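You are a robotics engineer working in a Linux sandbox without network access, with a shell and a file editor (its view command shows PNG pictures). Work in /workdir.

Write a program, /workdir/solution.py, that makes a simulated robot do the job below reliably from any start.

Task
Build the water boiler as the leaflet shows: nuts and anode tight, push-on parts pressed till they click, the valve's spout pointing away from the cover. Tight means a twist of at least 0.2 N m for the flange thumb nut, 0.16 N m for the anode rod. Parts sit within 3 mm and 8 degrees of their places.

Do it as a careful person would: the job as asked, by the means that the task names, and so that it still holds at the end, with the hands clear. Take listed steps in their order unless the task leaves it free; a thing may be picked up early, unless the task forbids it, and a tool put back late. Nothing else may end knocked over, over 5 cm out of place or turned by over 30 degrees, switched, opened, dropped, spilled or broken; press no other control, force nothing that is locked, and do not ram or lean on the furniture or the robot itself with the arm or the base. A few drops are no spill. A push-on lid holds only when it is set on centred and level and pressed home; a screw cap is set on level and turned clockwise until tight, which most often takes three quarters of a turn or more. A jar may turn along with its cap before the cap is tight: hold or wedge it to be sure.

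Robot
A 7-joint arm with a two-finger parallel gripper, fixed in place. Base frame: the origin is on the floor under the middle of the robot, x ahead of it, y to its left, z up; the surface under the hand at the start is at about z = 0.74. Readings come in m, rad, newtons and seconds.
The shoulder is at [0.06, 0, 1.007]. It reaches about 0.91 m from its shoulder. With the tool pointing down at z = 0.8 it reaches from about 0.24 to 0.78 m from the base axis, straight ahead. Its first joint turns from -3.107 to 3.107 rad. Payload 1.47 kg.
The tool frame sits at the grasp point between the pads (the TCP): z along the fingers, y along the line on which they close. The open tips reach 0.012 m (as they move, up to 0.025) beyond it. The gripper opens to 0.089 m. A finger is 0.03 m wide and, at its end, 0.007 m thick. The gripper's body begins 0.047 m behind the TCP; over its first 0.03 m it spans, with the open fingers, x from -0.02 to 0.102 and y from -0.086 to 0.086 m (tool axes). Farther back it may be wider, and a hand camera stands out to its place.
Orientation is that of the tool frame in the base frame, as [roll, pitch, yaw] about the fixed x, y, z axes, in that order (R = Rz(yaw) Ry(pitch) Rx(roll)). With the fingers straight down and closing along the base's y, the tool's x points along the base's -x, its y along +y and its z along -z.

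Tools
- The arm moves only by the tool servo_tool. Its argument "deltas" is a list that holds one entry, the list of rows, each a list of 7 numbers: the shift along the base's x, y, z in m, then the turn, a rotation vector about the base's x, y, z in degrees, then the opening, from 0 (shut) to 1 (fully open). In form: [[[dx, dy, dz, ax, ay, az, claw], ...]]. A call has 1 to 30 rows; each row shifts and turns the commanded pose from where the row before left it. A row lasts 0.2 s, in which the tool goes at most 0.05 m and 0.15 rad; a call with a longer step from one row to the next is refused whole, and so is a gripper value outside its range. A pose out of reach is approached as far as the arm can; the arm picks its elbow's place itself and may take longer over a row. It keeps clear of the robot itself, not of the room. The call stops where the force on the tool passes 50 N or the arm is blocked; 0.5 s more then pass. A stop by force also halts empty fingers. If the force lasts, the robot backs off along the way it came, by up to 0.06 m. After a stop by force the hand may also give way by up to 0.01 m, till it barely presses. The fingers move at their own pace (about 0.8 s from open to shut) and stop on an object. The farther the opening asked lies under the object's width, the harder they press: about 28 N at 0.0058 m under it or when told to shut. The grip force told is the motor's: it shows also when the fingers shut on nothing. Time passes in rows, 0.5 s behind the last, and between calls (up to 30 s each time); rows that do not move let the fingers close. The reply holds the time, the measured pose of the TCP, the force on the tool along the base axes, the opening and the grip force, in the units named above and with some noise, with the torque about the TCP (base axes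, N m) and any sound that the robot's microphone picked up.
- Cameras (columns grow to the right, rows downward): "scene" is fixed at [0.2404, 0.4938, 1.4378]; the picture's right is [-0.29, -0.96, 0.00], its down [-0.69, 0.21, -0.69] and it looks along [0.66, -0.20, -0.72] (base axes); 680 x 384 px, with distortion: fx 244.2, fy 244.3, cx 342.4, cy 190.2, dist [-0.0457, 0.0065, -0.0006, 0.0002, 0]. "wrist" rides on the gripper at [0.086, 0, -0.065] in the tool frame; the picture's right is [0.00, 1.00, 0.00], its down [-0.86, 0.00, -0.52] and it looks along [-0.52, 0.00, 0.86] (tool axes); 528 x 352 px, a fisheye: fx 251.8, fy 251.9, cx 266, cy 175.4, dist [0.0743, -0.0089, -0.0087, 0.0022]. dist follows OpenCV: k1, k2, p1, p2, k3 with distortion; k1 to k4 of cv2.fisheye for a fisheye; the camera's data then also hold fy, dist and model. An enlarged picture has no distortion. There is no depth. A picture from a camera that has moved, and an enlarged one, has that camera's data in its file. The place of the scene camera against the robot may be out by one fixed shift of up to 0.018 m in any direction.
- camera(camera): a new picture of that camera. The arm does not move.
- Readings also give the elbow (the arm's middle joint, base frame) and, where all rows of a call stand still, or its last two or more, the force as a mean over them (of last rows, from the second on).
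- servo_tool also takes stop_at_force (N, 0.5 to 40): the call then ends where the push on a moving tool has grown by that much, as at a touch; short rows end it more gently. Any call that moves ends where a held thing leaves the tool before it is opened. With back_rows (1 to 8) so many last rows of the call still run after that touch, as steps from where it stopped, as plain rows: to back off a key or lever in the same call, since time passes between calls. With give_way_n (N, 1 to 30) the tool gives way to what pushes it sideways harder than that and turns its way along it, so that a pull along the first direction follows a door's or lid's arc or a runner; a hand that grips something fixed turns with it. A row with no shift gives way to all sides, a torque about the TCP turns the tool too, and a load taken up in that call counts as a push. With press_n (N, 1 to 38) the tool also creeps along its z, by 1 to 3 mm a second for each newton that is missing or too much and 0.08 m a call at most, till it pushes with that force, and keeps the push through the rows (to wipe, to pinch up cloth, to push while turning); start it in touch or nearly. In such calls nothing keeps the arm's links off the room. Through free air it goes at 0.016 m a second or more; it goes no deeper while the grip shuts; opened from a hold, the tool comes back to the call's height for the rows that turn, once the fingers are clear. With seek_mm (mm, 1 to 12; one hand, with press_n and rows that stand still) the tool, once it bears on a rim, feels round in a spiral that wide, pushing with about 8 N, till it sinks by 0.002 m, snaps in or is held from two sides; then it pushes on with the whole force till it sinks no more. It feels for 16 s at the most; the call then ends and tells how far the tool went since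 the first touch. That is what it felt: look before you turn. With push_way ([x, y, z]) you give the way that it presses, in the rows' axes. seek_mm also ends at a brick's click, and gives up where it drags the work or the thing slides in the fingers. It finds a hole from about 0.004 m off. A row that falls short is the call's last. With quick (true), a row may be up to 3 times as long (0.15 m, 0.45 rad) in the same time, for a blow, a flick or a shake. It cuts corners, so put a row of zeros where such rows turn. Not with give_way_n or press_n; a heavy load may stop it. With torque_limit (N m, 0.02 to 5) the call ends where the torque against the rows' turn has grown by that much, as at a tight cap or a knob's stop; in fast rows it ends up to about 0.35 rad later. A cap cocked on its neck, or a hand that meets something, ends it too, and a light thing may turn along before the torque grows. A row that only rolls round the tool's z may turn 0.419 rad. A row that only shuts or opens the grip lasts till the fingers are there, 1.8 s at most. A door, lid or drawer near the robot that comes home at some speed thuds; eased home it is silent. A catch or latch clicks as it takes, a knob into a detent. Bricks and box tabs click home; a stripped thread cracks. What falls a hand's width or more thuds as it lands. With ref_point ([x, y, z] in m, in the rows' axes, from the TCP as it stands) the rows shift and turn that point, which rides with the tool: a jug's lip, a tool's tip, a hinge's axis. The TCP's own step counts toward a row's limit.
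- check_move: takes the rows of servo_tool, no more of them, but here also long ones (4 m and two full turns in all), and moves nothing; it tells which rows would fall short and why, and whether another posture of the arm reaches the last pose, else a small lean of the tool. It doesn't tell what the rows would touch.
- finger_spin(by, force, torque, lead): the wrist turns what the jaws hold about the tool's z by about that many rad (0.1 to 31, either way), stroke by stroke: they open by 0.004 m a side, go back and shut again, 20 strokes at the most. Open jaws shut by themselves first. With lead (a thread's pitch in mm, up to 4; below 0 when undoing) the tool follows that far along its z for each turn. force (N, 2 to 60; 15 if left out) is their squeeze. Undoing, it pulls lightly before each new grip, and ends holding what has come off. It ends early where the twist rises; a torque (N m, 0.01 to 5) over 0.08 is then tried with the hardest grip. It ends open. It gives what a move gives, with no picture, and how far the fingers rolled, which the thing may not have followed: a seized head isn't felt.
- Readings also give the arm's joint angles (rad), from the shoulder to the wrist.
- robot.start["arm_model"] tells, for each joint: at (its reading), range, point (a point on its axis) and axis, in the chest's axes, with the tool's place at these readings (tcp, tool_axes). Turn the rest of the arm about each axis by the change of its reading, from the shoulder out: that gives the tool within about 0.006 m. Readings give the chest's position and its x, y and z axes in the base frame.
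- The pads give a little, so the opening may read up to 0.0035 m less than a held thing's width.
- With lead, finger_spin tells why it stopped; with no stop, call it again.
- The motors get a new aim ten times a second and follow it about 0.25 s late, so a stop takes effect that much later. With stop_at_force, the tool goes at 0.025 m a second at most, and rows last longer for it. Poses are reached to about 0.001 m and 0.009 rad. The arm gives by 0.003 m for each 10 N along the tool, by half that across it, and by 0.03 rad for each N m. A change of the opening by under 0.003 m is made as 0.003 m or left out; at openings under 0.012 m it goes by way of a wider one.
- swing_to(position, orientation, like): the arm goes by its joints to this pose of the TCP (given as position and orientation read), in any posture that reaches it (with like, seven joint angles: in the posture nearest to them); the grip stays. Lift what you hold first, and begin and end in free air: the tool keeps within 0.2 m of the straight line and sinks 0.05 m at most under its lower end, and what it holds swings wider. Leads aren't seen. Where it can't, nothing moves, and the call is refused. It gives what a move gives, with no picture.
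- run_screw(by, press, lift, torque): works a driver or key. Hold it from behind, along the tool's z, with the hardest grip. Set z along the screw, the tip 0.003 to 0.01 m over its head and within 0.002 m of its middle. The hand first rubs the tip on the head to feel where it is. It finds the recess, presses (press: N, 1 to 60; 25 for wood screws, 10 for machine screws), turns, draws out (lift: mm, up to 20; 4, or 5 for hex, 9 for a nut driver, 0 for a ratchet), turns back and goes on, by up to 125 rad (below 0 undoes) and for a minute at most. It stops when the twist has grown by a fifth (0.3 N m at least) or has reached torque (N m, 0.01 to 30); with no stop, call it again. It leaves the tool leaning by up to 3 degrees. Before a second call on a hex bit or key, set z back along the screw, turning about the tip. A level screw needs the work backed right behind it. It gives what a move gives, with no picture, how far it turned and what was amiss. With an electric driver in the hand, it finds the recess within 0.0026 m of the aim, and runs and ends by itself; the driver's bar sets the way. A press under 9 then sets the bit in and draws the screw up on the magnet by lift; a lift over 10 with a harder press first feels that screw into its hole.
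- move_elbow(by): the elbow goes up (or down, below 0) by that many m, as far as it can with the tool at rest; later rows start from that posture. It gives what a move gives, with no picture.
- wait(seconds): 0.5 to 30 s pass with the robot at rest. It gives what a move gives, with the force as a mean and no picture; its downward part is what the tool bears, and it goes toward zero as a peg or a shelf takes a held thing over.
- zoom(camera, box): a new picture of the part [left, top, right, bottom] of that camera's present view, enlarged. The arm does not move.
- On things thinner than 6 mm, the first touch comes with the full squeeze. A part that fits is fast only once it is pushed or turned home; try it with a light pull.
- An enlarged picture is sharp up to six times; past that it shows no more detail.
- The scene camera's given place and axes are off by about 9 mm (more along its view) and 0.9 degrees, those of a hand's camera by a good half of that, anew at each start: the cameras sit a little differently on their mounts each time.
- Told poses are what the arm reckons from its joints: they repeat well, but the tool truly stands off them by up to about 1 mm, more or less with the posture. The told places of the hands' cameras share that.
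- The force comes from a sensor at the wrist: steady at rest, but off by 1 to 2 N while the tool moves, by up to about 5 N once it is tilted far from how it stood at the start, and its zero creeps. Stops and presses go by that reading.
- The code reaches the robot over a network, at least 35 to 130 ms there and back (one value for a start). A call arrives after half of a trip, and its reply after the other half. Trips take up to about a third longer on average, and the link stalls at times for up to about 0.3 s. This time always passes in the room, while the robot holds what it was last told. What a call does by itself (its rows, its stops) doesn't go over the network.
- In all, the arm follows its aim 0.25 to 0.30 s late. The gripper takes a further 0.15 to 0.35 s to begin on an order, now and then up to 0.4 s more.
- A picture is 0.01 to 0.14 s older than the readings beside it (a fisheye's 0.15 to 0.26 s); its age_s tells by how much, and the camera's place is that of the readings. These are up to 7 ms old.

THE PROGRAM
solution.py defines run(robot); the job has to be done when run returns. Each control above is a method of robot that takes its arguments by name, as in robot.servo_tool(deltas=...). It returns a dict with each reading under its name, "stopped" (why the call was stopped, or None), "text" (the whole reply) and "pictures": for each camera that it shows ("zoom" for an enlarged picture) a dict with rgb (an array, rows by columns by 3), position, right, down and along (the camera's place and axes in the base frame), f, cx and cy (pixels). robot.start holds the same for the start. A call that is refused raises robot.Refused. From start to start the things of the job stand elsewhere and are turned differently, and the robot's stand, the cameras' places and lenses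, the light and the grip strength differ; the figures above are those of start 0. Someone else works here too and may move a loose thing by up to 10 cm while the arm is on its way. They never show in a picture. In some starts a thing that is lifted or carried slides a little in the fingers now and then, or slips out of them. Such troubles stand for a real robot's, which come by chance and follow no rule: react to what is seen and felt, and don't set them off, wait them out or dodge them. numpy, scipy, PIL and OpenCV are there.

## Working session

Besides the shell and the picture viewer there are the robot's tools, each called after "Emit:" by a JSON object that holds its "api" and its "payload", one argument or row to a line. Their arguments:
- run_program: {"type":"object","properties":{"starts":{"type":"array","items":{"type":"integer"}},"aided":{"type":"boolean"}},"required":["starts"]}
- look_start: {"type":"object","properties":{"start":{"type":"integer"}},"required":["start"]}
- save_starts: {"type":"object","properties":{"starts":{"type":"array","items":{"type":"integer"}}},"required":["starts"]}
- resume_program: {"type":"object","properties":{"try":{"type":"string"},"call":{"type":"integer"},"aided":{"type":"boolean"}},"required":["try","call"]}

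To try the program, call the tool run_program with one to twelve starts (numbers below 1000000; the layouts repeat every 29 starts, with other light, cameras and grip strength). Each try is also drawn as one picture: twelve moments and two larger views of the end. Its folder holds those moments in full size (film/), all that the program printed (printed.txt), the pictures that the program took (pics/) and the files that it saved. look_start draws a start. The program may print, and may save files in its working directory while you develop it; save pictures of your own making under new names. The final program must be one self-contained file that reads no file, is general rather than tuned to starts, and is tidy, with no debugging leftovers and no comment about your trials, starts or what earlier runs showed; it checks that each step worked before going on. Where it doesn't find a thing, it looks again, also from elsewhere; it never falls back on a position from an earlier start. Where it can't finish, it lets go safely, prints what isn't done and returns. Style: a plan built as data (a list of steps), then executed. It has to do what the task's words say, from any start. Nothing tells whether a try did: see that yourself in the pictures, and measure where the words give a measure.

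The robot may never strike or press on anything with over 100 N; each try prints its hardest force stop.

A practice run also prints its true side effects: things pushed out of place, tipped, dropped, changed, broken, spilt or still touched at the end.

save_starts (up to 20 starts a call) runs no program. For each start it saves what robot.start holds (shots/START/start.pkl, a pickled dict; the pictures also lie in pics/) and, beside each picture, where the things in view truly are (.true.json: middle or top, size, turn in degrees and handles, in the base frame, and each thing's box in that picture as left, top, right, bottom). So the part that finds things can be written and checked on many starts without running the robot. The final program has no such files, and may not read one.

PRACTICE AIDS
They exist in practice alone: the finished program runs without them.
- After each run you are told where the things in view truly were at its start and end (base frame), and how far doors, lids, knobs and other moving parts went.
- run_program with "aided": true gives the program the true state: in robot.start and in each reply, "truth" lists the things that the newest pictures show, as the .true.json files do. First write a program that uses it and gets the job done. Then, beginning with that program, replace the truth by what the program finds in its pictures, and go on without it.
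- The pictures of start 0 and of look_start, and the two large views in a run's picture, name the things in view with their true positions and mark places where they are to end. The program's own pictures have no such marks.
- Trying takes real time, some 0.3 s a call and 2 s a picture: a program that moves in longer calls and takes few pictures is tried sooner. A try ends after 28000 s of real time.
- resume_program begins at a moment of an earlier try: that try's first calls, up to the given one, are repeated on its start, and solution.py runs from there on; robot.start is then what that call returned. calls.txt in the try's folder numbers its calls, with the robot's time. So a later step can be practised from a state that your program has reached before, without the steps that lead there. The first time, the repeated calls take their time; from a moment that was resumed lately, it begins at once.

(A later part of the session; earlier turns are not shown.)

```bash
cd /workdir && cat src/80_build.py ex/devrun.py ex/plan.py ex/why.py ex/scn.py
```

```text
# ---------------------------------------------------------------- building

ATTEMPTS = 7
SQUEEZE, GASKET_SQUEEZE = 0.008, 0.011
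SQUEEZED_GASKET = Shape(tube("black", 21.5, 28.9, 0, 12, np.diag([1, 0.815, 1, 1])))


class Builder(Pilot):
    """Carries out the steps of the plan."""

    # ---- taking and setting down

    def take(self, thing, grasp):
        arm, scene = self.arm, self.scene
        arm.opening = grasp.opening
        self.travel(shift(z=0.06) @ thing.pose @ inverse(grasp.grip))
        arm.rows([STILL])
        picture = arm.look(ball(thing.middle, 1.1 * thing.shape.reach + 0.008))
        if picture.sees(thing.skin[::7], scene.solids(thing)).mean() > 0.4:
            seen, trust = measure([picture], thing, thing.pose, scene.solids(thing), 4)
            if trust < 0.4:
                thing.trust = 0.0
                raise Trouble(f"the {thing.kind} is no longer where it was")
            pads = apply(inverse(grasp.grip), 0.018 * UP)
            slide = (apply(seen, pads) - apply(thing.pose, pads)) * [1, 1, 0]
            thing.pose = shift(*slide) @ turn_about(apply(thing.pose, pads), turn_between(thing.pose, seen) * UP) @ thing.pose
        tool = thing.pose @ inverse(grasp.grip)
        self.glide(shift(z=0.045) @ tool, rest=0)
        if not arm.move(tool, step=0.005, stop_at_force=7) and arm.pose[2, 3] - tool[2, 3] > 2 * MM:
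            raise Trouble(f"the fingers met something on the way to the {thing.kind}")
        arm.fingers(grasp.width - (GASKET_SQUEEZE if thing.kind == "gasket" else SQUEEZE))
        arm.rows([STILL])
        if arm.reply["finger_force"] < 0.8 or (thing.kind != "gasket" and abs(arm.width + MM - grasp.width) > 3.5 * MM):
            arm.fingers(grasp.opening)
            raise Trouble(f"the fingers did not close on the {thing.kind} as they should")
        self.held, self.grip = thing, inverse(arm.pose) @ thing.pose
        self.grip[1, 3] = grasp.grip[1, 3]
        self.glide(shift(z=0.01) @ arm.aim, step=0.005, rest=0)

    def held_shape(self):
        return SQUEEZED_GASKET if self.held.kind == "gasket" and self.arm.width > 0.03 else self.held.shape

    def measure_grip(self, picture):
        """Sees how the part sits in the fingers; it may have slid or swung since it was taken."""
        shape, pose = self.held_shape(), picture.tool @ self.grip
        axes = turn(z=heading(picture.tool[:3, 1]) - np.pi / 2)
        squeezed = turn(z=heading(self.grip[1, :3]) - np.pi / 2) if shape is SQUEEZED_GASKET else np.eye(4)
        pads = UP * apply(inverse(self.grip), 0.018 * UP)
        best = 0.0
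        for play in ((1.5, 1, 2.5, 0.5, 3, 3), (4, 1, 7, 0.5, 9, 5)):
            seen, share = fit_shape([picture], shape, pose @ squeezed, play, axes, self.scene.solids(self.held), pads)
            if share > best + 0.05:
                self.grip, best = inverse(picture.tool) @ seen @ inverse(squeezed), share
            if best > 0.75:
                break

    def release(self):
        """Lets go without a load on the part, and lifts the hand off it."""
        arm, thing = self.arm, self.held
        self.unload()
        thing.pose, self.held = arm.pose @ self.grip, None
        arm.fingers(arm.opening + 0.009 + (GASKET_SQUEEZE if thing.kind == "gasket" else SQUEEZE))

    def unload(self):
        if self.arm.force[2] > 5:
            self.arm.rows([np.r_[0, 0, self.arm.force[2] * 0.3 * MM, 0, 0, 0], STILL])
        self.arm.lose_aim()

    def set_down(self, target):
        arm, thing = self.arm, self.held
        self.travel(shift(z=0.025) @ target @ inverse(self.grip))
        arm.rows([STILL])
        self.measure_grip(arm.look(ball(apply(arm.pose @ self.grip, thing.shape.middle), thing.shape.reach + 0.008)))
        self.glide(shift(z=0.01) @ target @ inverse(self.grip), rest=0)
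        arm.move(shift(z=-0.02) @ arm.aim, step=0.003, rest=0, free=False, stop_at_force=4)
        self.check_hold()
        self.release()
        thing.pose = target
        self.rise(0.05)

    def resting_places(self, thing):
        """Lists of poses on the table to which a thing might be moved, the most useful first."""
        spots, spins = self.scene.free_spots(thing), np.arange(0, 360, 30) * DEG
        if thing.kind not in PEGS:
            yield from ([standing_at(*spot, yaw=yaw) for yaw in spins] for spot in spots)
        lying = lying_frame(thing.pose).T @ pose_of(rotation=thing.pose[:3, :3]) if abs(thing.pose[2, 2]) < 0.7 else turn(y=np.pi / 2)
        lying = shift(*-apply(lying, thing.shape.middle)[:2], -apply(lying, thing.shape.skin)[:, 2].min()) @ lying
        judge = GraspPlanner(self.arm, self.scene.relief(thing), thing, None, None)
        head = thing.shape.solids[HANDLES.get(thing.kind, [0])[-1]]
        from_head = inverse(shift(*apply(lying, head.high * UP) + 0.012 * UP) @ hand_down(np.pi, 55 * DEG)) @ lying
        for spot in spots:
            poses = [standing_at(*spot, yaw=yaw) @ lying for yaw in spins]
            costs = np.array([judge.cost_at(pose, from_head, 0.05, TABLE_Z + 0.18) for pose in poses])
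            if np.isfinite(costs.min()):
                yield [poses[k] for k in np.argsort(costs) if costs[k] < costs.min() + 0.7]

    def restage(self, thing):
        """Moves a thing to a free spot where it is easier to take; returns False if it cannot be taken at all."""
        relief = self.scene.relief(thing)
        for targets in self.resting_places(thing):
            grasp = GraspPlanner(self.arm, relief, thing, targets, (-50 * DEG, 60 * DEG)).best()
            if grasp:
                self.take(thing, grasp)
                self.set_down(grasp.target)
                return True
        return False

    def fetch(self, step, thing):
        """Takes the part in a way that it can be put in its place; returns its turn about its axis there."""
        scene, slant = self.scene, (-50 * DEG, 20 * DEG) if step.part in PEGS else (-20 * DEG, 20 * DEG)
        for _ in range(4):
            self.locate(thing)
            if thing.kind in EITHER_WAY_UP and thing.pose[:3, 2] @ (UP - level(self.polar(thing.middle)[1]) / 2) < 0:
                thing.pose = thing.pose @ turn_about(thing.shape.middle, (np.pi, 0, 0))
            targets = [scene.tank.pose @ step.pose(step.loose, 2 * np.pi * k / step.turns) for k in range(step.turns)]
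            grasp = GraspPlanner(self.arm, scene.relief(thing), thing, targets, slant).best()
            if grasp:
                self.take(thing, grasp)
                return heading((inverse(scene.tank.pose) @ grasp.target)[:3, 0])
            neighbours = [t for t in scene.things if t.trust and t.kind in PARTS and t is not thing]
            neighbours.sort(key=lambda t: t.shape.distance(t.pose, thing.skin).min())
            if not any(self.restage(t) for t in [thing, *neighbours[:2]]):
                break
        raise Trouble(f"no way was found to take the {step.part}")

    # ---- putting in place

    def sight(self, step):
        """Measures the held part and its place in one picture; returns the tank's pose as seen from here."""
        arm, tank, shape = self.arm, self.scene.tank, self.held_shape()
        mouth = step.pose(step.entry - 10)[:3, 3]
        arm.rows([STILL])
        self.check_hold()
        picture = arm.look(np.vstack([apply(arm.pose @ self.grip, ball(shape.middle, shape.reach + 0.004)), ball(apply(tank.pose, mouth), 0.04)]))
        self.measure_grip(picture)
        pose, share = fit_shape([picture], tank.shape, tank.pose, (2, 2, 1, 0.1, 0.1, 0.3), None, [(shape, picture.tool @ self.grip)], mouth)
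        if share < 0.35:
            tank.trust = 0.0
            raise Trouble("the tank is no longer where it was")
        return pose

    def insert(self, step, yaw):
        """Lowers the held part into its place, feeling for the way where it catches."""
        arm, tank = self.arm, self.scene.tank.pose

        def tool(height):
            return tank @ step.pose(height, yaw) @ inverse(self.grip)

        def foot():
            return (inverse(tank) @ arm.pose @ self.grip)[2, 3] / MM

        self.travel(tool(step.entry + 22))
        for _ in range(3):
            tank = self.sight(step)
            self.glide(tool(step.entry + 12), tool(step.entry + 4), step=0.01)
            for _ in range(3):
                arm.move(shift(z=(step.home - 4 - foot()) * MM) @ arm.aim, step=0.005, rest=0, free=False, stop_at_force=5)
                self.check_hold()
                caught = foot()
                if caught > step.loose + 2.5:
                    arm.rows([STILL] * 10, press_n=8, seek_mm=3, push_way=[0, 0, -1])
                    self.unload()
                    self.check_hold()
                if foot() < step.loose + 2.5:
                    return
                if caught - foot() < 1.5:
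                    break
            self.rise((step.entry + 22 - foot()) * MM)
        raise Trouble(f"the {step.part} did not go into its place")

    def press(self):
        """Presses down with all the force that is allowed; returns whether it clicked."""
        self.arm.rows([STILL] * 14, press_n=38, push_way=[0, 0, -1])
        self.unload()
        return "click" in self.arm.heard

    def come_over(self, thing, height, opening):
        """Brings the tool onto the axis of a part in its place, with the finger tips that high over the part's foot."""
        arm, relief = self.arm, self.scene.relief(thing)
        tips, outward = apply(thing.pose, height * UP), self.polar(thing.middle)[1]
        tools = [shift(*tips) @ hand_down(outward + yaw * DEG) @ shift(z=-tip_depth(opening)) for yaw in range(-150, 151, 15)]
        tools.sort(key=lambda tool: min(relief.crowding(tool, opening), 9) + 0.3 * norm(turn_between(arm.pose, tool)))
        tool = next((tool for tool in tools if arm.kinematics.solve(shift(z=0.04) @ tool) is not None), None)
        if tool is None:
            raise Trouble(f"the {thing.kind} is out of reach")
        self.rise(0.04)
        arm.fingers(opening)
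        self.travel(shift(z=0.04) @ tool)
        return tool

    def screw(self, step, thing):
        arm, head = self.arm, thing.shape.solids[HANDLES.get(thing.kind, [0])[0]]
        tool = self.come_over(thing, head.low + 4 * MM, 2 * head.radius + 0.012)
        arm.move(tool, step=0.005, stop_at_force=7)
        for _ in range(6):
            arm.call("finger_spin", by=31, lead=1.25, torque=step.torque)
            arm.lose_aim()
            arm.opening = arm.width
            if "rose to the torque" in (arm.stopped or ""):
                return
        raise Trouble(f"the {step.part} did not get tight")

    def inspect(self, step, thing):
        """Looks at the part from the lifted hand; returns its pose in the frame of its place."""
        arm, tank = self.arm, self.scene.tank
        picture = arm.look(ball(thing.middle, thing.shape.reach + 0.025))
        pivot = apply(inverse(tank.pose), thing.middle)
        near, _ = fit_shape([picture], tank.shape, tank.pose, (2, 2, 1, 0.1, 0.1, 0.3), None, [(thing.shape, thing.pose)], pivot)
        yaw = heading((inverse(tank.pose) @ thing.pose)[:3, 0])
        pose, share = fit_shape([picture], thing.shape, near @ step.pose(step.home, yaw), (0.5, 0.5, 5, 2, 2, 2), None, [(tank.shape, near)])
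        return inverse(near @ step.pose(step.home)) @ pose, share

    def attempt(self, step, thing):
        arm = self.arm
        yaw = self.fetch(step, thing)
        arm.heard = ""
        self.insert(step, yaw)
        clicked = step.fastening == "click" and tilt(arm.pose) > 155 * DEG and self.press()
        self.release()
        if step.fastening == "click" and not clicked:
            height, opening = PRESS_SPOTS.get(thing.kind, (2 * thing.shape.middle[2], 0.0))
            arm.move(shift(z=-0.005) @ self.come_over(thing, height, opening), step=0.005, free=False, stop_at_force=5)
            clicked = self.press()
        if step.fastening == "screw":
            self.screw(step, thing)
        self.rise(0.05)
        self.inspect(step, thing)
        self.scene.things.remove(thing)
        self.scene.tank.shape = self.scene.tank.shape.joined(thing.shape, step.pose(step.home, yaw))

    def build(self, step):
        things = self.scene.of_kind(step.part)
        thing = max(things, key=lambda t: t.trust)
        self.attempt(step, thing)


PRESS_SPOTS = {"thermostat": (0.105, 0.015), "cover": (0.078, 0.02), "blue collar": (0.011, 0.025), "red collar": (0.011, 0.025)}


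# ======== dev helpers
import pickle, time, os
_log=open('log.txt','w',buffering=1); _print=print
def print(*a,**k): _print(*a,**k,file=_log)
class Spy:
    "wraps the robot, counts calls, logs"
    def __init__(s, robot, n=0, start=None):
        s.r=robot; s.n=n; s.start=start or robot.start; s.Refused=robot.Refused; s.truth=robot.start.get('truth',[]); s.verbose=False
    def __getattr__(s,name):
        def f(**k):
            try: r=getattr(s.r,name)(**k)
            except s.Refused as e:
                s.n+=1; print(f'  [{s.n}] {name} REFUSED {e}'); raise
            s.n+=1
            if 'truth' in r: s.truth=r['truth']
            known=('time','position','orientation','force','wrist_torque','gripper_width','finger_force','joint angles','elbow','joints allow','chest','mean force')
            extra=[l for l in r['text'].split('\n') if not l.startswith(known)]
            if name not in('zoom','camera','check_move') and (s.verbose or extra or r['stopped']):
                print(f'  [{s.n}] {name}',{a:b for a,b in k.items() if a not in('deltas','like','position','orientation')},'t',r['time'],'p',r['position'],'f',r['force'],'tq',r['wrist_torque'],'w',r['gripper_width'],r['finger_force'],'|',' / '.join(extra),'' if not r['stopped'] or any(r['stopped'] in l for l in extra) else r['stopped'])
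            return r
        return f
np.set_printoptions(precision=4,suppress=True,linewidth=200)
exec(open('/workdir/dev.py').read())
import _all
SC=pickle.load(open('data/scenes.pkl','rb')); CAL=pickle.load(open('data/cal.pkl','rb'))
class FR: pass
def builder(s):
    r=FR(); r.start=pickle.load(open(f'shots/{s}/start.pkl','rb')); B=Builder(r); B.arm.mount=CAL[s][0]; c,th=SC[s]; B.scene.set_table(c)
    for t,(k,p,q) in zip(B.scene.things,th): t.pose,t.trust=p,q
    e,st=B.scene.of_kind('element')[0],B.scene.of_kind('stand')[0]
    if not st.trust: st.pose=standing_at(*e.pose[:2,3],yaw=heading(e.pose[:3,0]))
    return B
def one(s):
    B=builder(s); out=[]; t0=time.time()
    B.locate=lambda t:None
    def take(t,g):
        a=t.pose@inverse(g.grip); b=g.target@inverse(g.grip); f=lambda a:round(np.arctan2(a[2,0],-a[2,2])/DEG)
        cur.append('%s%d/%d%s:%.1f'%('' if t.kind==st.part else t.kind+' ',f(a),f(b),'e' if abs(g.grip[1,2])>.5 else 'r' if abs(a[2,1])>.1 else '',g.cost)); B.last=t
    def set_down(p): B.last.pose=p
    B.take=take; B.set_down=set_down
    for st in PLAN:
        cur=[]; t=max(B.scene.of_kind(st.part),key=lambda t:t.trust); t1=time.time()
        try: B.fetch(st,t)
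        except Trouble as e: cur.append('FAIL')
        if len(cur)>1 or cur[0]=='FAIL' or float(cur[0].split(':')[1])>4 or time.time()-t1>5: out.append(f"{st.part}[{' > '.join(cur)}]{round(time.time()-t1)}s")
        B.scene.things.remove(t); B.scene.tank.shape=B.scene.tank.shape.joined(t.shape,st.pose(st.home))
    print(s,' '.join(out),'| total',round(time.time()-t0),flush=True)
if __name__=='__main__':
    cv2.setNumThreads(1)
    import multiprocessing as mp
    mp.get_context('fork').Pool(2).map(one,[int(a) for a in sys.argv[1:]] or ALL,1)
src=open('/workdir/ex/plan.py').read(); exec(src[:src.index('def one')])
import collections
s=int(sys.argv[1]); kind=sys.argv[2]; B=builder(s)
for st in PLAN:
    t=max(B.scene.of_kind(st.part),key=lambda t:t.trust)
    if st.part==kind: break
    B.scene.things.remove(t); B.scene.tank.shape=B.scene.tank.shape.joined(t.shape,st.pose(st.home))
rel=B.scene.relief(t); print('r',B.polar(t.middle),'head',wrap(heading(t.pose[:3,2])-B.polar(t.middle)[1])/DEG,'tilt',tilt(t.pose)/DEG,t.middle, [(o.kind,round(o.shape.distance(o.pose,t.skin).min(),3)) for o in B.scene.things if o is not t and o.shape.distance(o.pose,t.skin).min()<.08])
for name,targets,sl in(('direct',[B.scene.tank.pose@st.pose(st.loose,2*np.pi*k/st.turns) for k in range(st.turns)],(-50*DEG,20*DEG)),('stage',next(B.resting_places(t)),(-50*DEG,60*DEG))):
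    G=GraspPlanner(B.arm,rel,t,targets,sl); C=collections.Counter()
    for c,att,w,b in sorted(G.attitudes(),key=lambda o:o[0]):
        tag='end' if abs(att[:3,1]@t.pose[:3,2])>.5 else 'side'; gs=list(G.grips(att,w,b)); r=0
        for gc,g in gs:
            tool=t.pose@inverse(g); k=1
            if np.isfinite(rel.crowding(tool,w+.008)):
                k=2
                if np.isfinite(G.strain(tool,.92)):
                    k=3
                    if G.spares_part(g,w,w+.008):
                        k=4
                        if any(np.isfinite(rel.crowding(T@inverse(g),w+.009)) for T in targets):
                            k=5
                            if any(np.isfinite(G.cost_at(T,g,w+.009,.94)) for T in targets): k=6
            r=max(r,k)
        C[tag,['nogrip','crowd','reach','part','crowd2','reach2','ok'][r]]+=1
    print(name,dict(C))
exec(open('/workdir/dev.py').read())
def one(s):
    D,P,T=tiles(s); t0=time.time(); S=Scene(np.array([.06,0,1.007])); c=table_outline(TopView(P)); S.set_table(c); S.search(P)
    bad=[]
    for t in D['truth'].values():
        k=NAMES.get(t['name'])
        if k:
            e=min([norm(th.middle[:2]-t['centre'][:2]) for th in S.of_kind(k) if th.trust]+[1])
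            if e>.003: bad.append((k,round(e*1000)))
    print('%2d'%s,' '.join('%2d'%(99*t.trust) for t in S.things),bad,round(time.time()-t0),flush=True); return s,(c,[(t.kind,t.pose,t.trust) for t in S.things])
if __name__=='__main__':
    cv2.setNumThreads(1)
    import multiprocessing as mp
    pickle.dump(dict(mp.get_context('fork').Pool(2).map(one,[int(a) for a in sys.argv[1:]] or ALL,1)),open('data/scenes.pkl','wb'))
```

```bash
cd /workdir && ls v runs | head -60; cat m.sh mont.py; cat ex/x1.py | head -60; python3 -c "
import json
d=json.load(open('shots/0/pics/000_scene.true.json'))
print(d if isinstance(d,dict) else d[:3])" | cut -c1-1500
```

```text
runs:
002_start1
004_start0
005_start0
006_start0
007_start0
008_start0
009_start0
010_start0
010_start10
010_start21
010_start7
011_start0
012_start0
013_start0
014_start0
015_start1
015_start13
015_start18
015_start19
015_start22
015_start23
015_start24
015_start25
015_start27
015_start28
015_start4
015_start8

v:
a.png
#!/bin/bash
# m.sh run cols scale first last : montage of zoom pictures by order of taking -> v/a.png
rm -f v/a.png; F=$(ls runs/$1*/pics/*_zoom.png | sort -V | sed -n "$4,$5p"); python3 mont.py v/a.png $2 $3 $F
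import sys,cv2,numpy as np
def mont(files,out,cols=2,scale=1.0,labels=True):
    ims=[cv2.imread(f) if isinstance(f,str) else f for f in files]
    ims=[cv2.resize(i,None,fx=scale,fy=scale,interpolation=cv2.INTER_CUBIC if scale>1 else cv2.INTER_AREA) for i in ims]
    h=max(i.shape[0] for i in ims); w=max(i.shape[1] for i in ims)
    rows=(len(ims)+cols-1)//cols
    M=np.zeros((rows*h,cols*w,3),np.uint8)
    for k,i in enumerate(ims):
        r,c=divmod(k,cols); M[r*h:r*h+i.shape[0],c*w:c*w+i.shape[1]]=i
        if labels and isinstance(files[k],str): cv2.putText(M,files[k][-28:],(c*w+3,r*h+12),0,0.4,(0,255,255),1)
    cv2.imwrite(out,M)
if __name__=='__main__':
    mont(sys.argv[4:],sys.argv[1],int(sys.argv[2]),float(sys.argv[3]))
MOUNT0=None
def setup(robot):
    st=pickle.load(open('/workdir/shots/0/start.pkl','rb'))
    R=Spy(robot,0,st); a=Arm(R); a.mount=pickle.load(open('/workdir/mount0.pkl','rb'))
    a.told_mount=pose_of((.0871,.0001,-.0648),Rotation.from_matrix(np.array([[0,1,0],[-.856,0,-.517],[-.517,0,.856]]).T).as_matrix())
    a.note(robot.start); a.lose_aim(); a.opening=a.width
    return R,a
T0=standing_at(.505,.0508,.74,-1.5907)
def sw(a,pose):
    q=a.kinematics.solve(pose); assert q is not None,('ik',pose[:3,3]); assert a.swing(pose,q)
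def up(a,z=1.03): a.line(shift(z=max(0,z-a.aim[2,3]))@a.aim)
def tr(R,name,near): 
    l=[t for t in R.truth if name in t['name']]
    if l: t=min(l,key=lambda t:norm(np.array(t['centre'])-near)); print('   truth',t['name'],t['centre'],t['size'],t['yaw'],t['tilt'],t['foot_top_z'])
def pick(R,a,name,pose,yaw,r,ztip,lean=0,squeeze=.008,play=(3,3,1,0,0,0)):
    sh=SHAPES[name]; w=2*r*MM
    g=lambda P: shift(*apply(P,[0,0,ztip*MM]))@hand_down(yaw,lean)@shift(z=-tip_depth(w))
    pre=g(pose)@shift(z=-.06); a.fingers(w+.016); sw(a,shift(z=max(0,.97-pre[2,3]))@pre); a.line(pre)
    p=a.look(ball(apply(pose,sh.middle),sh.reach*1.1+.005)); pose,q=fit_shape([p],sh,pose,play); print(name,'seen',pose[:3,3],q)
    G=g(pose); a.line(G@shift(z=-.025),rest=0); a.line(G,stop_at_force=8); a.fingers(w-squeeze); print('   width',a.width,a.reply['finger_force'],a.force)
    grip=inverse(a.pose)@pose; a.line(shift(z=.01)@a.aim,.005); up(a); return grip
def inhand(R,a,name,grip,play=(2,1,2,1,3,0),extra=()):
    sh=SHAPES[name]; P=a.pose@grip; p=a.look(np.vstack([ball(apply(P,sh.middle),sh.reach*1.05+.003),*extra])); P,q=fit_shape([p],sh,p.tool@grip,play,p.tool); g=inverse(p.tool)@P
    print('   in hand d',(g[:3,3]-grip[:3,3])/MM,turn_between(grip,g)/DEG,round(q,2),'pic',R.n); return g,p
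def over(R,a,name,grip,xy,z,yaw,others=(),lift=.025,fixed=None):
    "hover with the part's foot at z (mm, tank frame)+lift; returns tank, grip and the tool pose as a function of foot height"
    def tool(T,grip,z):
        t=hand_down(yaw); ax=(t@grip)[:3,2]; t=turn(*swing_onto(ax,UP))@t
        if fixed is not None: t=turn(z=wrap(heading(T[:3,0])-heading((t@grip)[:3,0])+fixed/2)%fixed-fixed/2)@t
        return shift(*(apply(T,np.array([*xy,z])*MM)-(t@grip)[:3,3]))@t
    h=shift(z=lift)@tool(T0,grip,z); sw(a,shift(z=max(0,1.03-h[2,3]))@h); a.line(h)
    grip,p=inhand(R,a,name,grip,extra=[ball(apply(T0,np.array([*xy,110])*MM),.04)])
    T,q=fit_shape([p],SHAPES['tank'],T0,[1.5,1.5,1,.1,.1,.2],None,[(SHAPES[name],p.tool@grip),*others],np.array([*xy,110])*MM); print('   tank',(apply(T,np.array([*xy,110])*MM)-apply(T0,np.array([*xy,110])*MM))/MM,round(q,2))
    a.line(shift(z=.003)@tool(T,grip,z)); return T,grip,lambda z:tool(T,grip,z)
def foot(a,T,grip): return (inverse(T)@a.pose@grip)[:3,3]/MM
def feel(a,T,grip,tool,z,force=6):
    a.line(tool(z),.005,0,False,stop_at_force=force); print('   foot',foot(a,T,grip).round(1),'f',a.force)
def inspect(R,a,name,T,xy,z,others=(),play=(1.5,1.5,4,2,2,0)):
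    sh=SHAPES[name]; P=T@at(*xy,z); p=a.look(ball(apply(P,sh.middle),sh.reach+.02)); P,q=fit_shape([p],sh,P,play,None,[(SHAPES['tank'],T),*others]); print('   after',name,(inverse(T)@P)[:3,3]/MM,P[:3,2],round(q,2),'pic',R.n); tr(R,name.split()[-1],P[:3,3]); return P
def run(robot):
    R,a=setup(robot); R.verbose=False
    g=pick(R,a,'gasket',standing_at(.679,-.133),89*DEG,29,6,squeeze=.003)
    T,g,tool=over(R,a,'gasket',g,FLANGE,106,89*DEG); feel(a,T,g,tool,96); a.fingers(.066); a.line(shift(z=.05)@a.aim); inspect(R,a,'gasket',T,FLANGE,100); up(a)
    g=pick(R,a,'element',standing_at(.356,-.414,.746,-85*DEG),5*DEG,17,77,play=(3,3,1,0,0,2)); up(a,1.06)
    s=R.start['pictures']['scene']; X=np.array([s['right'],s['down'],s['along']])@(a.pose[:3,3]-[0,0,.05]-s['position']); 
    T,g,tool=over(R,a,'element',g,FLANGE,150,-1*DEG,fixed=np.pi/2)
    X=np.array([s['right'],s['down'],s['along']])@(a.pose[:3,3]-[0,0,.07]-s['position']); u=X[:2]/X[2]*s['f']+[s['cx'],s['cy']]; R.zoom(camera='scene',box=[float(v) for v in(u[0]-55,u[1]-35,u[0]+55,u[1]+35)])
    feel(a,T,g,tool,35,10); a.fingers(.05); a.line(shift(z=.05)@a.aim); E=inspect(R,a,'element',T,FLANGE,41); up(a)
    o=[(SHAPES['element'],E)]
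    g=pick(R,a,'bush',standing_at(.309,.188),40*DEG,9,2.5)
    T,g,tool=over(R,a,'bush',g,STUDS[0],145,-46*DEG,o); feel(a,T,g,tool,110); a.fingers(.028); a.line(shift(z=.05)@a.aim); inspect(R,a,'bush',T,STUDS[0],116,o); up(a)
    g=pick(R,a,'nut',standing_at(.354,-.178),-30*DEG,13.3,3)
    T,g,tool=over(R,a,'nut',g,STUDS[0],145,-46*DEG,o); feel(a,T,g,tool,125); R.verbose=True
    a.call('finger_spin',by=6.3,lead=1.25,torque=.3); print(a.reply['text']); print('   foot',foot(a,T,g)); a.lose_aim(); a.opening=a.width
    inspect(R,a,'nut',T,STUDS[0],foot(a,T,g)[2],o)
    print('calls',R.n)
{'time_s': 0.0, 'things': [{'name': 'boiler tank', 'centre': [0.505, 0.05, 0.812], 'size': [0.32, 0.18, 0.144], 'yaw': -91.0, 'tilt': 0, 'foot_top_z': [0.74, 0.884], 'box': [392, 201, 520, 289]}, {'name': 'flange gasket', 'centre': [0.679, -0.133, 0.746], 'size': [0.058, 0.058, 0.012], 'yaw': -87.0, 'tilt': 0, 'foot_top_z': [0.74, 0.752], 'box': [453, 192, 470, 205]}, {'name': 'heating element', 'centre': [0.356, -0.414, 0.794], 'size': [0.112, 0.112, 0.094], 'yaw': -85.0, 'tilt': 0, 'foot_top_z': [0.746, 0.841], 'box': [579, 218, 639, 260]}, {'name': 'insulating bush', 'centre': [0.342, 0.352, 0.746], 'size': [0.018, 0.018, 0.012], 'yaw': -173.0, 'tilt': 0, 'foot_top_z': [0.74, 0.752], 'box': [375, 334, 383, 343]}, {'name': 'insulating bush', 'centre': [0.531, 0.25, 0.746], 'size': [0.018, 0.018, 0.012], 'yaw': 11.0, 'tilt': 0, 'foot_top_z': [0.74, 0.752], 'box': [383, 257, 389, 264]}, {'name': 'insulating bush', 'centre': [0.414, 0.47, 0.746], 'size': [0.018, 0.018, 0.012], 'yaw': 83.0, 'tilt': 0, 'foot_top_z': [0.74, 0.752], 'box': [321, 320, 329, 328]}, {'name': 'insulating bush', 'centre': [0.309, 0.188, 0.746], 'size': [0.018, 0.018, 0.012], 'yaw': -112.0, 'tilt': 0, 'foot_top_z': [0.74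, 0.752], 'box': [439, 325, 449, 334]}, {'name': 'red pipe collar', 'centre': [0.334, 0.093, 0.745], 'size': [0.036, 0.036, 0.011], 'yaw': 51.0, 'tilt': 0, 'foot_top_z': [0.74, 0.751], 'box': [462, 300, 478, 316]}, {'name': 'blue pipe collar', 'centre': [0.533, 0.489, 0.745], 'size': [0.0
```

View /workdir/start0/pics/000_scene.png

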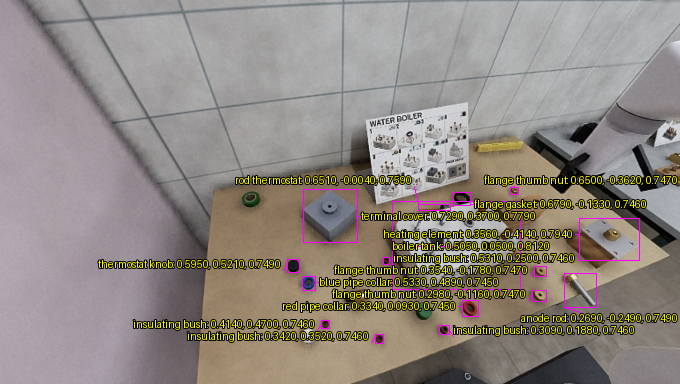

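```bash
cd /workdir && python3 - <<'E'
import re
p='src/65_scene.py'; s=open(p).read()
s=s.replace("        self.inland = self.area = self.ground = None\n","        self.inland, self.area, self.ground = None, np.ones(GRID, bool), np.full(GRID, TABLE_Z / MM + 280, np.int16)\n")
open(p,'w').write(s)
p='src/80_build.py'; s=open(p).read()
s=s.replace("+ 0.012 * UP) @ hand_down(np.pi, 55 * DEG)) @ lying","+ 0.03 * UP) @ hand_down(np.pi, 50 * DEG)) @ lying")
s=s.replace("""            if np.isfinite(costs.min()):
                yield [poses[k] for k in np.argsort(costs) if costs[k] < costs.min() + 0.7]""","""            yield [poses[k] for k in np.argsort(costs) if costs[k] <= costs.min() + 0.7]""")
open(p,'w').write(s)
E
cat > ex/hook.py <<'E'

# ======== dev hooks
import traceback, sys
REC=[]; G={}
def _wrap(cls,name,pre=None,post=None):
    f=getattr(cls,name)
    def g(self,*a,**k):
        if pre: pre(self,*a,**k)
        r=f(self,*a,**k)
        if post: post(self,r,*a,**k)
        return r
    setattr(cls,name,g)
def _n(): return G['R'].n
def _kind(shape): return next((k for k,s in SHAPES.items() if s is shape),'tank' if shape.reach>.15 else 'gasket')
def _lean(a): return round(np.arctan2(a[2,0],-a[2,2])/DEG)
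_wrap(Arm,'enlarge',post=lambda s,p,b:setattr(p,'n',_n()))
_fit=fit_shape
def fit_shape(pictures,shape,pose,play,axes=None,others=(),pivot=None):
    out,share=_fit(pictures,shape,pose,play,axes,others,pivot)
    who=[f.name for f in traceback.extract_stack()[-4:-1]]
    if not {'search','offers','refresh','fit_mount','calibrate'}&set(who):
        p=pictures[0]; w=who[-1] if who[-1]!='measure' else who[-2]
        o=Outline(p,shape,out,1,others,count=1500)
        REC.append(dict(n=p.n,who=w,kind=_kind(shape),pose=pose,out=out,share=share,play=play,width=p.width,tool=p.tool,px=np.float32(o.pixels),border=o.border))
        c=shape.middle if pivot is None else pivot
        print(f'   fit[{p.n}] {w} {_kind(shape)} d',((apply(out,c)-apply(pose,c))/MM).round(1),(turn_between(pose,out)/DEG).round(1),round(share,2))
    return out,share
def _truth(kind,near):
    l=[t for t in G['R'].truth if TRUE.get(t['name'])==kind]
    if l:
        t=min(l,key=lambda t:norm(np.array(t['centre'])-near)); return f"truth d{((np.array(t['centre'])-near)/MM).round()} tilt {t['tilt']} yaw {t['yaw']} z {[round(z/MM-740) for z in t['foot_top_z']]}"
    return ''
TRUE={'boiler tank':'tank','flange gasket':'gasket','heating element':'element','insulating bush':'bush','flange thumb nut':'nut','anode cap':'anode cap','terminal cover':'cover','thermostat knob':'knob','red pipe collar':'red collar','blue pipe collar':'blue collar','pipe end cap':'pipe cap','rod thermostat':'thermostat','anode rod':'anode','safety valve':'valve','pilot lamp':'lamp','indicator lamp':'lamp'}
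def _take(s,t,g):
    a=t.pose@inverse(g.grip); b=g.target@inverse(g.grip)
    print(f' take[{_n()}] {t.kind} at',t.middle.round(3),'tilt',round(tilt(t.pose)/DEG),'lean',_lean(a),_lean(b),'roll',round(a[2,1],2),'cost',round(g.cost,1),'w',round(g.width/MM,1),round(g.opening/MM,1),'grip',(g.grip[:3,3]/MM).round(1),_truth(t.kind,t.middle))
_wrap(Builder,'take',_take,lambda s,r,t,g:print('   held w',s.arm.width,s.arm.reply['finger_force'],'f',s.arm.force,'q',s.arm.joints.round(2)))
_wrap(Builder,'release',lambda s:print(f'   release[{_n()}] foot',((inverse(s.scene.tank.pose)@s.arm.pose@s.grip)[:3,3]/MM).round(1),'tilt',round(tilt(s.arm.pose@s.grip)/DEG,1),'f',s.arm.force,_truth(s.held.kind,apply(s.arm.pose@s.grip,s.held.shape.middle))))
def _note(s,reply):
    B=G.get('B')
    if B and B.held and (reply['stopped'] or 'heard' in reply['text']): print('      foot',((inverse(B.scene.tank.pose)@s.pose@B.grip)[:3,3]/MM).round(1))
_wrap(Arm,'note',post=lambda s,r,reply:_note(s,reply))
def _dump():
    B=G['B']; pickle.dump(dict(rec=REC,mount=B.arm.mount,told=B.arm.told_mount,tint=B.arm.tint,things=[(t.kind,t.pose,t.trust) for t in B.scene.things]),open('rec.pkl','wb'))
E
cat > ex/r1.py <<'E'
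def run(robot):
    cv2.setNumThreads(1)
    G['R']=R=Spy(robot); G['B']=B=Builder(R); t0=time.process_time()
    try:
        B.survey(); print('survey',[(t.kind,round(t.trust,2)) for t in B.scene.things],time.process_time()-t0)
        for step in PLAN:
            if step.part in('bush','nut') and step.place!=STUDS[0]: continue
            print(f'=== {step.part} [{R.n}] t',B.arm.reply['time'],'cpu',round(time.process_time()-t0))
            try: B.build(step)
            except Trouble as e:
                print('TROUBLE',e); _print(step.part,e)
                if B.held: break
                B.rise(.05)
            _dump()
    except Exception:
        print(traceback.format_exc()); _print(traceback.format_exc()[-500:])
    _dump()
E
./mk.sh ex/hook.py ex/r1.py && timeout 500 python3 ex/plan.py 0 1 8 13
```

```text
1 bush[40/40:8.2 > 0/0:1.1]9s nut[20/20:4.5]3s anode[-5/-5e:3.2 > 50/-33:3.7]2s thermostat[40/-50r:9.2]0s lamp[0/0:0.8 > 50/-37:5.1]0s valve[-40/51r:4.9 > 0/0:0.7]2s | total 42
0 thermostat[0/0e:2.5 > 50/-40:3.8]3s lamp[40/-48:5.1]0s valve[-30/60r:4.3 > 0/0:0.6]2s | total 43
13 gasket[0/0:5.9]1s anode[50/-34:4.4]0s thermostat[0/0r:2.5 > 40/-49:3.5]3s lamp[0/0:0.7 > 50/-38:4.9]0s valve[50/-40r:4.9 > 0/0:0.7]2s | total 38
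8 lamp[0/0:0.9 > 50/-36:5.2]1s valve[50/-40r:4.6 > 0/0:0.7]2s | total 41
```

Emit:
{"api": "run_program", "payload": {
  "starts": [0,8,13],
  "aided": true
}}

```text
start 0: the program ran to its end; ended at 808 s after 295 calls; force stops 0; side effects: boiler thermostat is still touched; picture: runs/016_start0/film.png
truly, at the start (base frame, m): boiler tank middle [0.505, 0.05, 0.812], turned -91.0 degrees; flange gasket middle [0.679, -0.133, 0.746], turned -87.0 degrees; heating element middle [0.356, -0.414, 0.794], turned -85.0 degrees; insulating bush middle [0.342, 0.352, 0.746], turned -173.0 degrees; insulating bush middle [0.531, 0.25, 0.746], turned 11.0 degrees; insulating bush middle [0.414, 0.47, 0.746], turned 83.0 degrees; insulating bush middle [0.309, 0.188, 0.746], turned -112.0 degrees; red pipe collar middle [0.334, 0.093, 0.745], turned 51.0 degrees; blue pipe collar middle [0.533, 0.489, 0.745], turned -131.0 degrees; flange thumb nut middle [0.298, -0.116, 0.747], turned 12.0 degrees; flange thumb nut middle [0.354, -0.178, 0.747], turned -82.0 degrees; flange thumb nut middle [0.65, -0.362, 0.747], turned 51.0 degrees; rod thermostat middle [0.651, -0.004, 0.759], turned 74.0 degrees; terminal cover middle [0.729, 0.37, 0.779], turned 119.0 degrees; thermostat knob middle [0.595, 0.521, 0.749], turned -94.0 degrees; anode rod middle [0.269, -0.249, 0.749], turned -129.0 degrees
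truly, at the end (base frame, m): boiler tank middle [0.499, 0.049, 0.812], turned -94.0 degrees; heating element middle [0.503, 0.119, 0.831], turned -4.0 degrees; insulating bush middle [0.342, 0.352, 0.746], turned -173.0 degrees; insulating bush middle [0.531, 0.25, 0.746], turned 11.0 degrees; insulating bush middle [0.309, 0.188, 0.746], turned -112.0 degrees; blue pipe collar middle [0.533, 0.489, 0.745], turned -131.0 degrees; flange thumb nut middle [0.65, -0.362, 0.747], turned 51.0 degrees; rod thermostat middle [0.543, 0.343, 0.768], turned 60.0 degrees; terminal cover middle [0.729, 0.37, 0.779], turned 119.0 degrees; thermostat knob middle [0.595, 0.521, 0.749], turned -94.0 degrees; anode rod middle [0.516, -0.005, 0.818], turned 24.0 degrees; anode cap middle [0.365, 0.217, 0.753], turned 92.0 degrees; safety valve middle [0.447, 0.375, 0.752], turned 174.0 degrees; pipe end cap middle [0.398, 0.518, 0.753], turned 156.0 degrees
thermostat a pose is out of reach

start 8: the program ran to its end; ended at 1161 s after 406 calls; force stops 0; side effects: boiler knob is still touched; picture: runs/016_start8/film.png
truly, at the start (base frame, m): boiler tank middle [0.602, 0.026, 0.812], turned 96.0 degrees; flange gasket middle [0.534, -0.445, 0.746], turned 47.0 degrees; heating element middle [0.359, -0.444, 0.794], turned -98.0 degrees; insulating bush middle [0.403, 0.31, 0.746], turned -52.0 degrees; insulating bush middle [0.319, 0.426, 0.746], turned 27.0 degrees; insulating bush middle [0.321, 0.565, 0.746], turned -136.0 degrees; insulating bush middle [0.455, 0.139, 0.746], turned -5.0 degrees; red pipe collar middle [0.36, 0.224, 0.745], turned 13.0 degrees; blue pipe collar middle [0.728, 0.306, 0.745], turned -125.0 degrees; flange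 thumb nut middle [0.355, -0.054, 0.747], turned -20.0 degrees; flange thumb nut middle [0.454, 0.062, 0.747], turned -9.0 degrees; flange thumb nut middle [0.327, 0.045, 0.747], turned -94.0 degrees; flange thumb nut middle [0.341, -0.105, 0.747], turned 176.0 degrees; rod thermostat middle [0.831, -0.388, 0.759], turned 43.0 degrees; terminal cover middle [0.562, 0.297, 0.779], turned -97.0 degrees; thermostat knob middle [0.506, 0.502, 0.749], turned -87.0 degrees
truly, at the end (base frame, m): boiler tank middle [0.602, 0.026, 0.812], turned 96.0 degrees; insulating bush middle [0.403, 0.31, 0.746], turned -52.0 degrees; insulating bush middle [0.321, 0.565, 0.746], turned -136.0 degrees; insulating bush middle [0.455, 0.139, 0.746], turned -5.0 degrees; red pipe collar middle [0.36, 0.224, 0.745], turned 13.0 degrees; blue pipe collar middle [0.728, 0.306, 0.745], turned -125.0 degrees; flange thumb nut middle [0.355, -0.054, 0.747], turned -20.0 degrees; flange thumb nut middle [0.454, 0.062, 0.747], turned -9.0 degrees; flange thumb nut middle [0.327, 0.045, 0.747], turned -94.0 degrees; flange thumb nut middle [0.716, -0.057, 0.753], turned -115.0 degrees; rod thermostat middle [0.61, -0.044, 0.862], turned -33.0 degrees; terminal cover middle [0.609, -0.044, 0.879], turned -174.0 degrees; thermostat knob middle [0.612, -0.043, 0.961], turned -140.0 degrees; anode cap middle [0.576, 0.076, 0.853], turned -68.0 degrees; pilot lens middle [0.656, 0.084, 0.853], turned 119.0 degrees; safety valve middle [0.397, 0.368, 0.752], turned -84.0 degrees
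nut the nut did not get tight
thermostat the arm did not get where it was going (None)
anode cap the arm did not get where it was going (None)
cover the arm did not get where it was going (None)
lamp the arm did not get where it was going (None)
knob the tank is no longer where it was

start 13: the program ran to its end; ended at 517 s after 228 calls; force stops 0; side effects: boiler anode is still touched; picture: runs/016_start13/film.png
truly, at the start (base frame, m): boiler tank middle [0.433, 0.348, 0.812], turned -43.0 degrees; flange gasket middle [0.476, 0.089, 0.746], turned 67.0 degrees; heating element middle [0.757, -0.002, 0.794], turned -57.0 degrees; insulating bush middle [0.4, 0.211, 0.746], turned -151.0 degrees; insulating bush middle [0.595, 0.425, 0.746], turned 31.0 degrees; insulating bush middle [0.223, 0.492, 0.746], turned 101.0 degrees; insulating bush middle [0.33, 0.512, 0.746], turned 118.0 degrees; red pipe collar middle [0.249, 0.731, 0.745], turned -53.0 degrees; blue pipe collar middle [0.177, 0.414, 0.745], turned -32.0 degrees; flange thumb nut middle [0.284, 0.279, 0.747], turned -144.0 degrees; flange thumb nut middle [0.36, 0.169, 0.747], turned -116.0 degrees; flange thumb nut middle [0.704, 0.263, 0.747], turned -1.0 degrees; flange thumb nut middle [0.79, 0.251, 0.747], turned 132.0 degrees; rod thermostat middle [0.54, 0.154, 0.759], turned -145.0 degrees; terminal cover middle [0.433, 0.668, 0.779], turned 132.0 degrees; thermostat knob middle [0.106, 0.598, 0.749], turned 163.0 degrees
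truly, at the end (base frame, m): boiler tank middle [0.433, 0.348, 0.812], turned -43.0 degrees; flange gasket middle [0.381, 0.396, 0.846], turned -175.0 degrees; heating element middle [0.381, 0.396, 0.831], turned -43.0 degrees; insulating bush middle [0.4, 0.211, 0.746], turned -151.0 degrees; insulating bush middle [0.595, 0.425, 0.746], turned 31.0 degrees; insulating bush middle [0.223, 0.492, 0.746], turned 101.0 degrees; insulating bush middle [0.322, 0.393, 0.862], turned 83.0 degrees; red pipe collar middle [0.249, 0.731, 0.745], turned -53.0 degrees; blue pipe collar middle [0.177, 0.414, 0.745], turned -32.0 degrees; flange thumb nut middle [0.284, 0.279, 0.747], turned -144.0 degrees; flange thumb nut middle [0.322, 0.393, 0.875], turned -64.0 degrees; flange thumb nut middle [0.704, 0.263, 0.747], turned -1.0 degrees; flange thumb nut middle [0.79, 0.251, 0.747], turned 132.0 degrees; rod thermostat middle [0.56, 0.126, 0.759], turned -54.0 degrees; terminal cover middle [0.433, 0.668, 0.779], turned 132.0 degrees; thermostat knob middle [0.106, 0.598, 0.749], turned 163.0 degrees
anode a pose is out of reach
```

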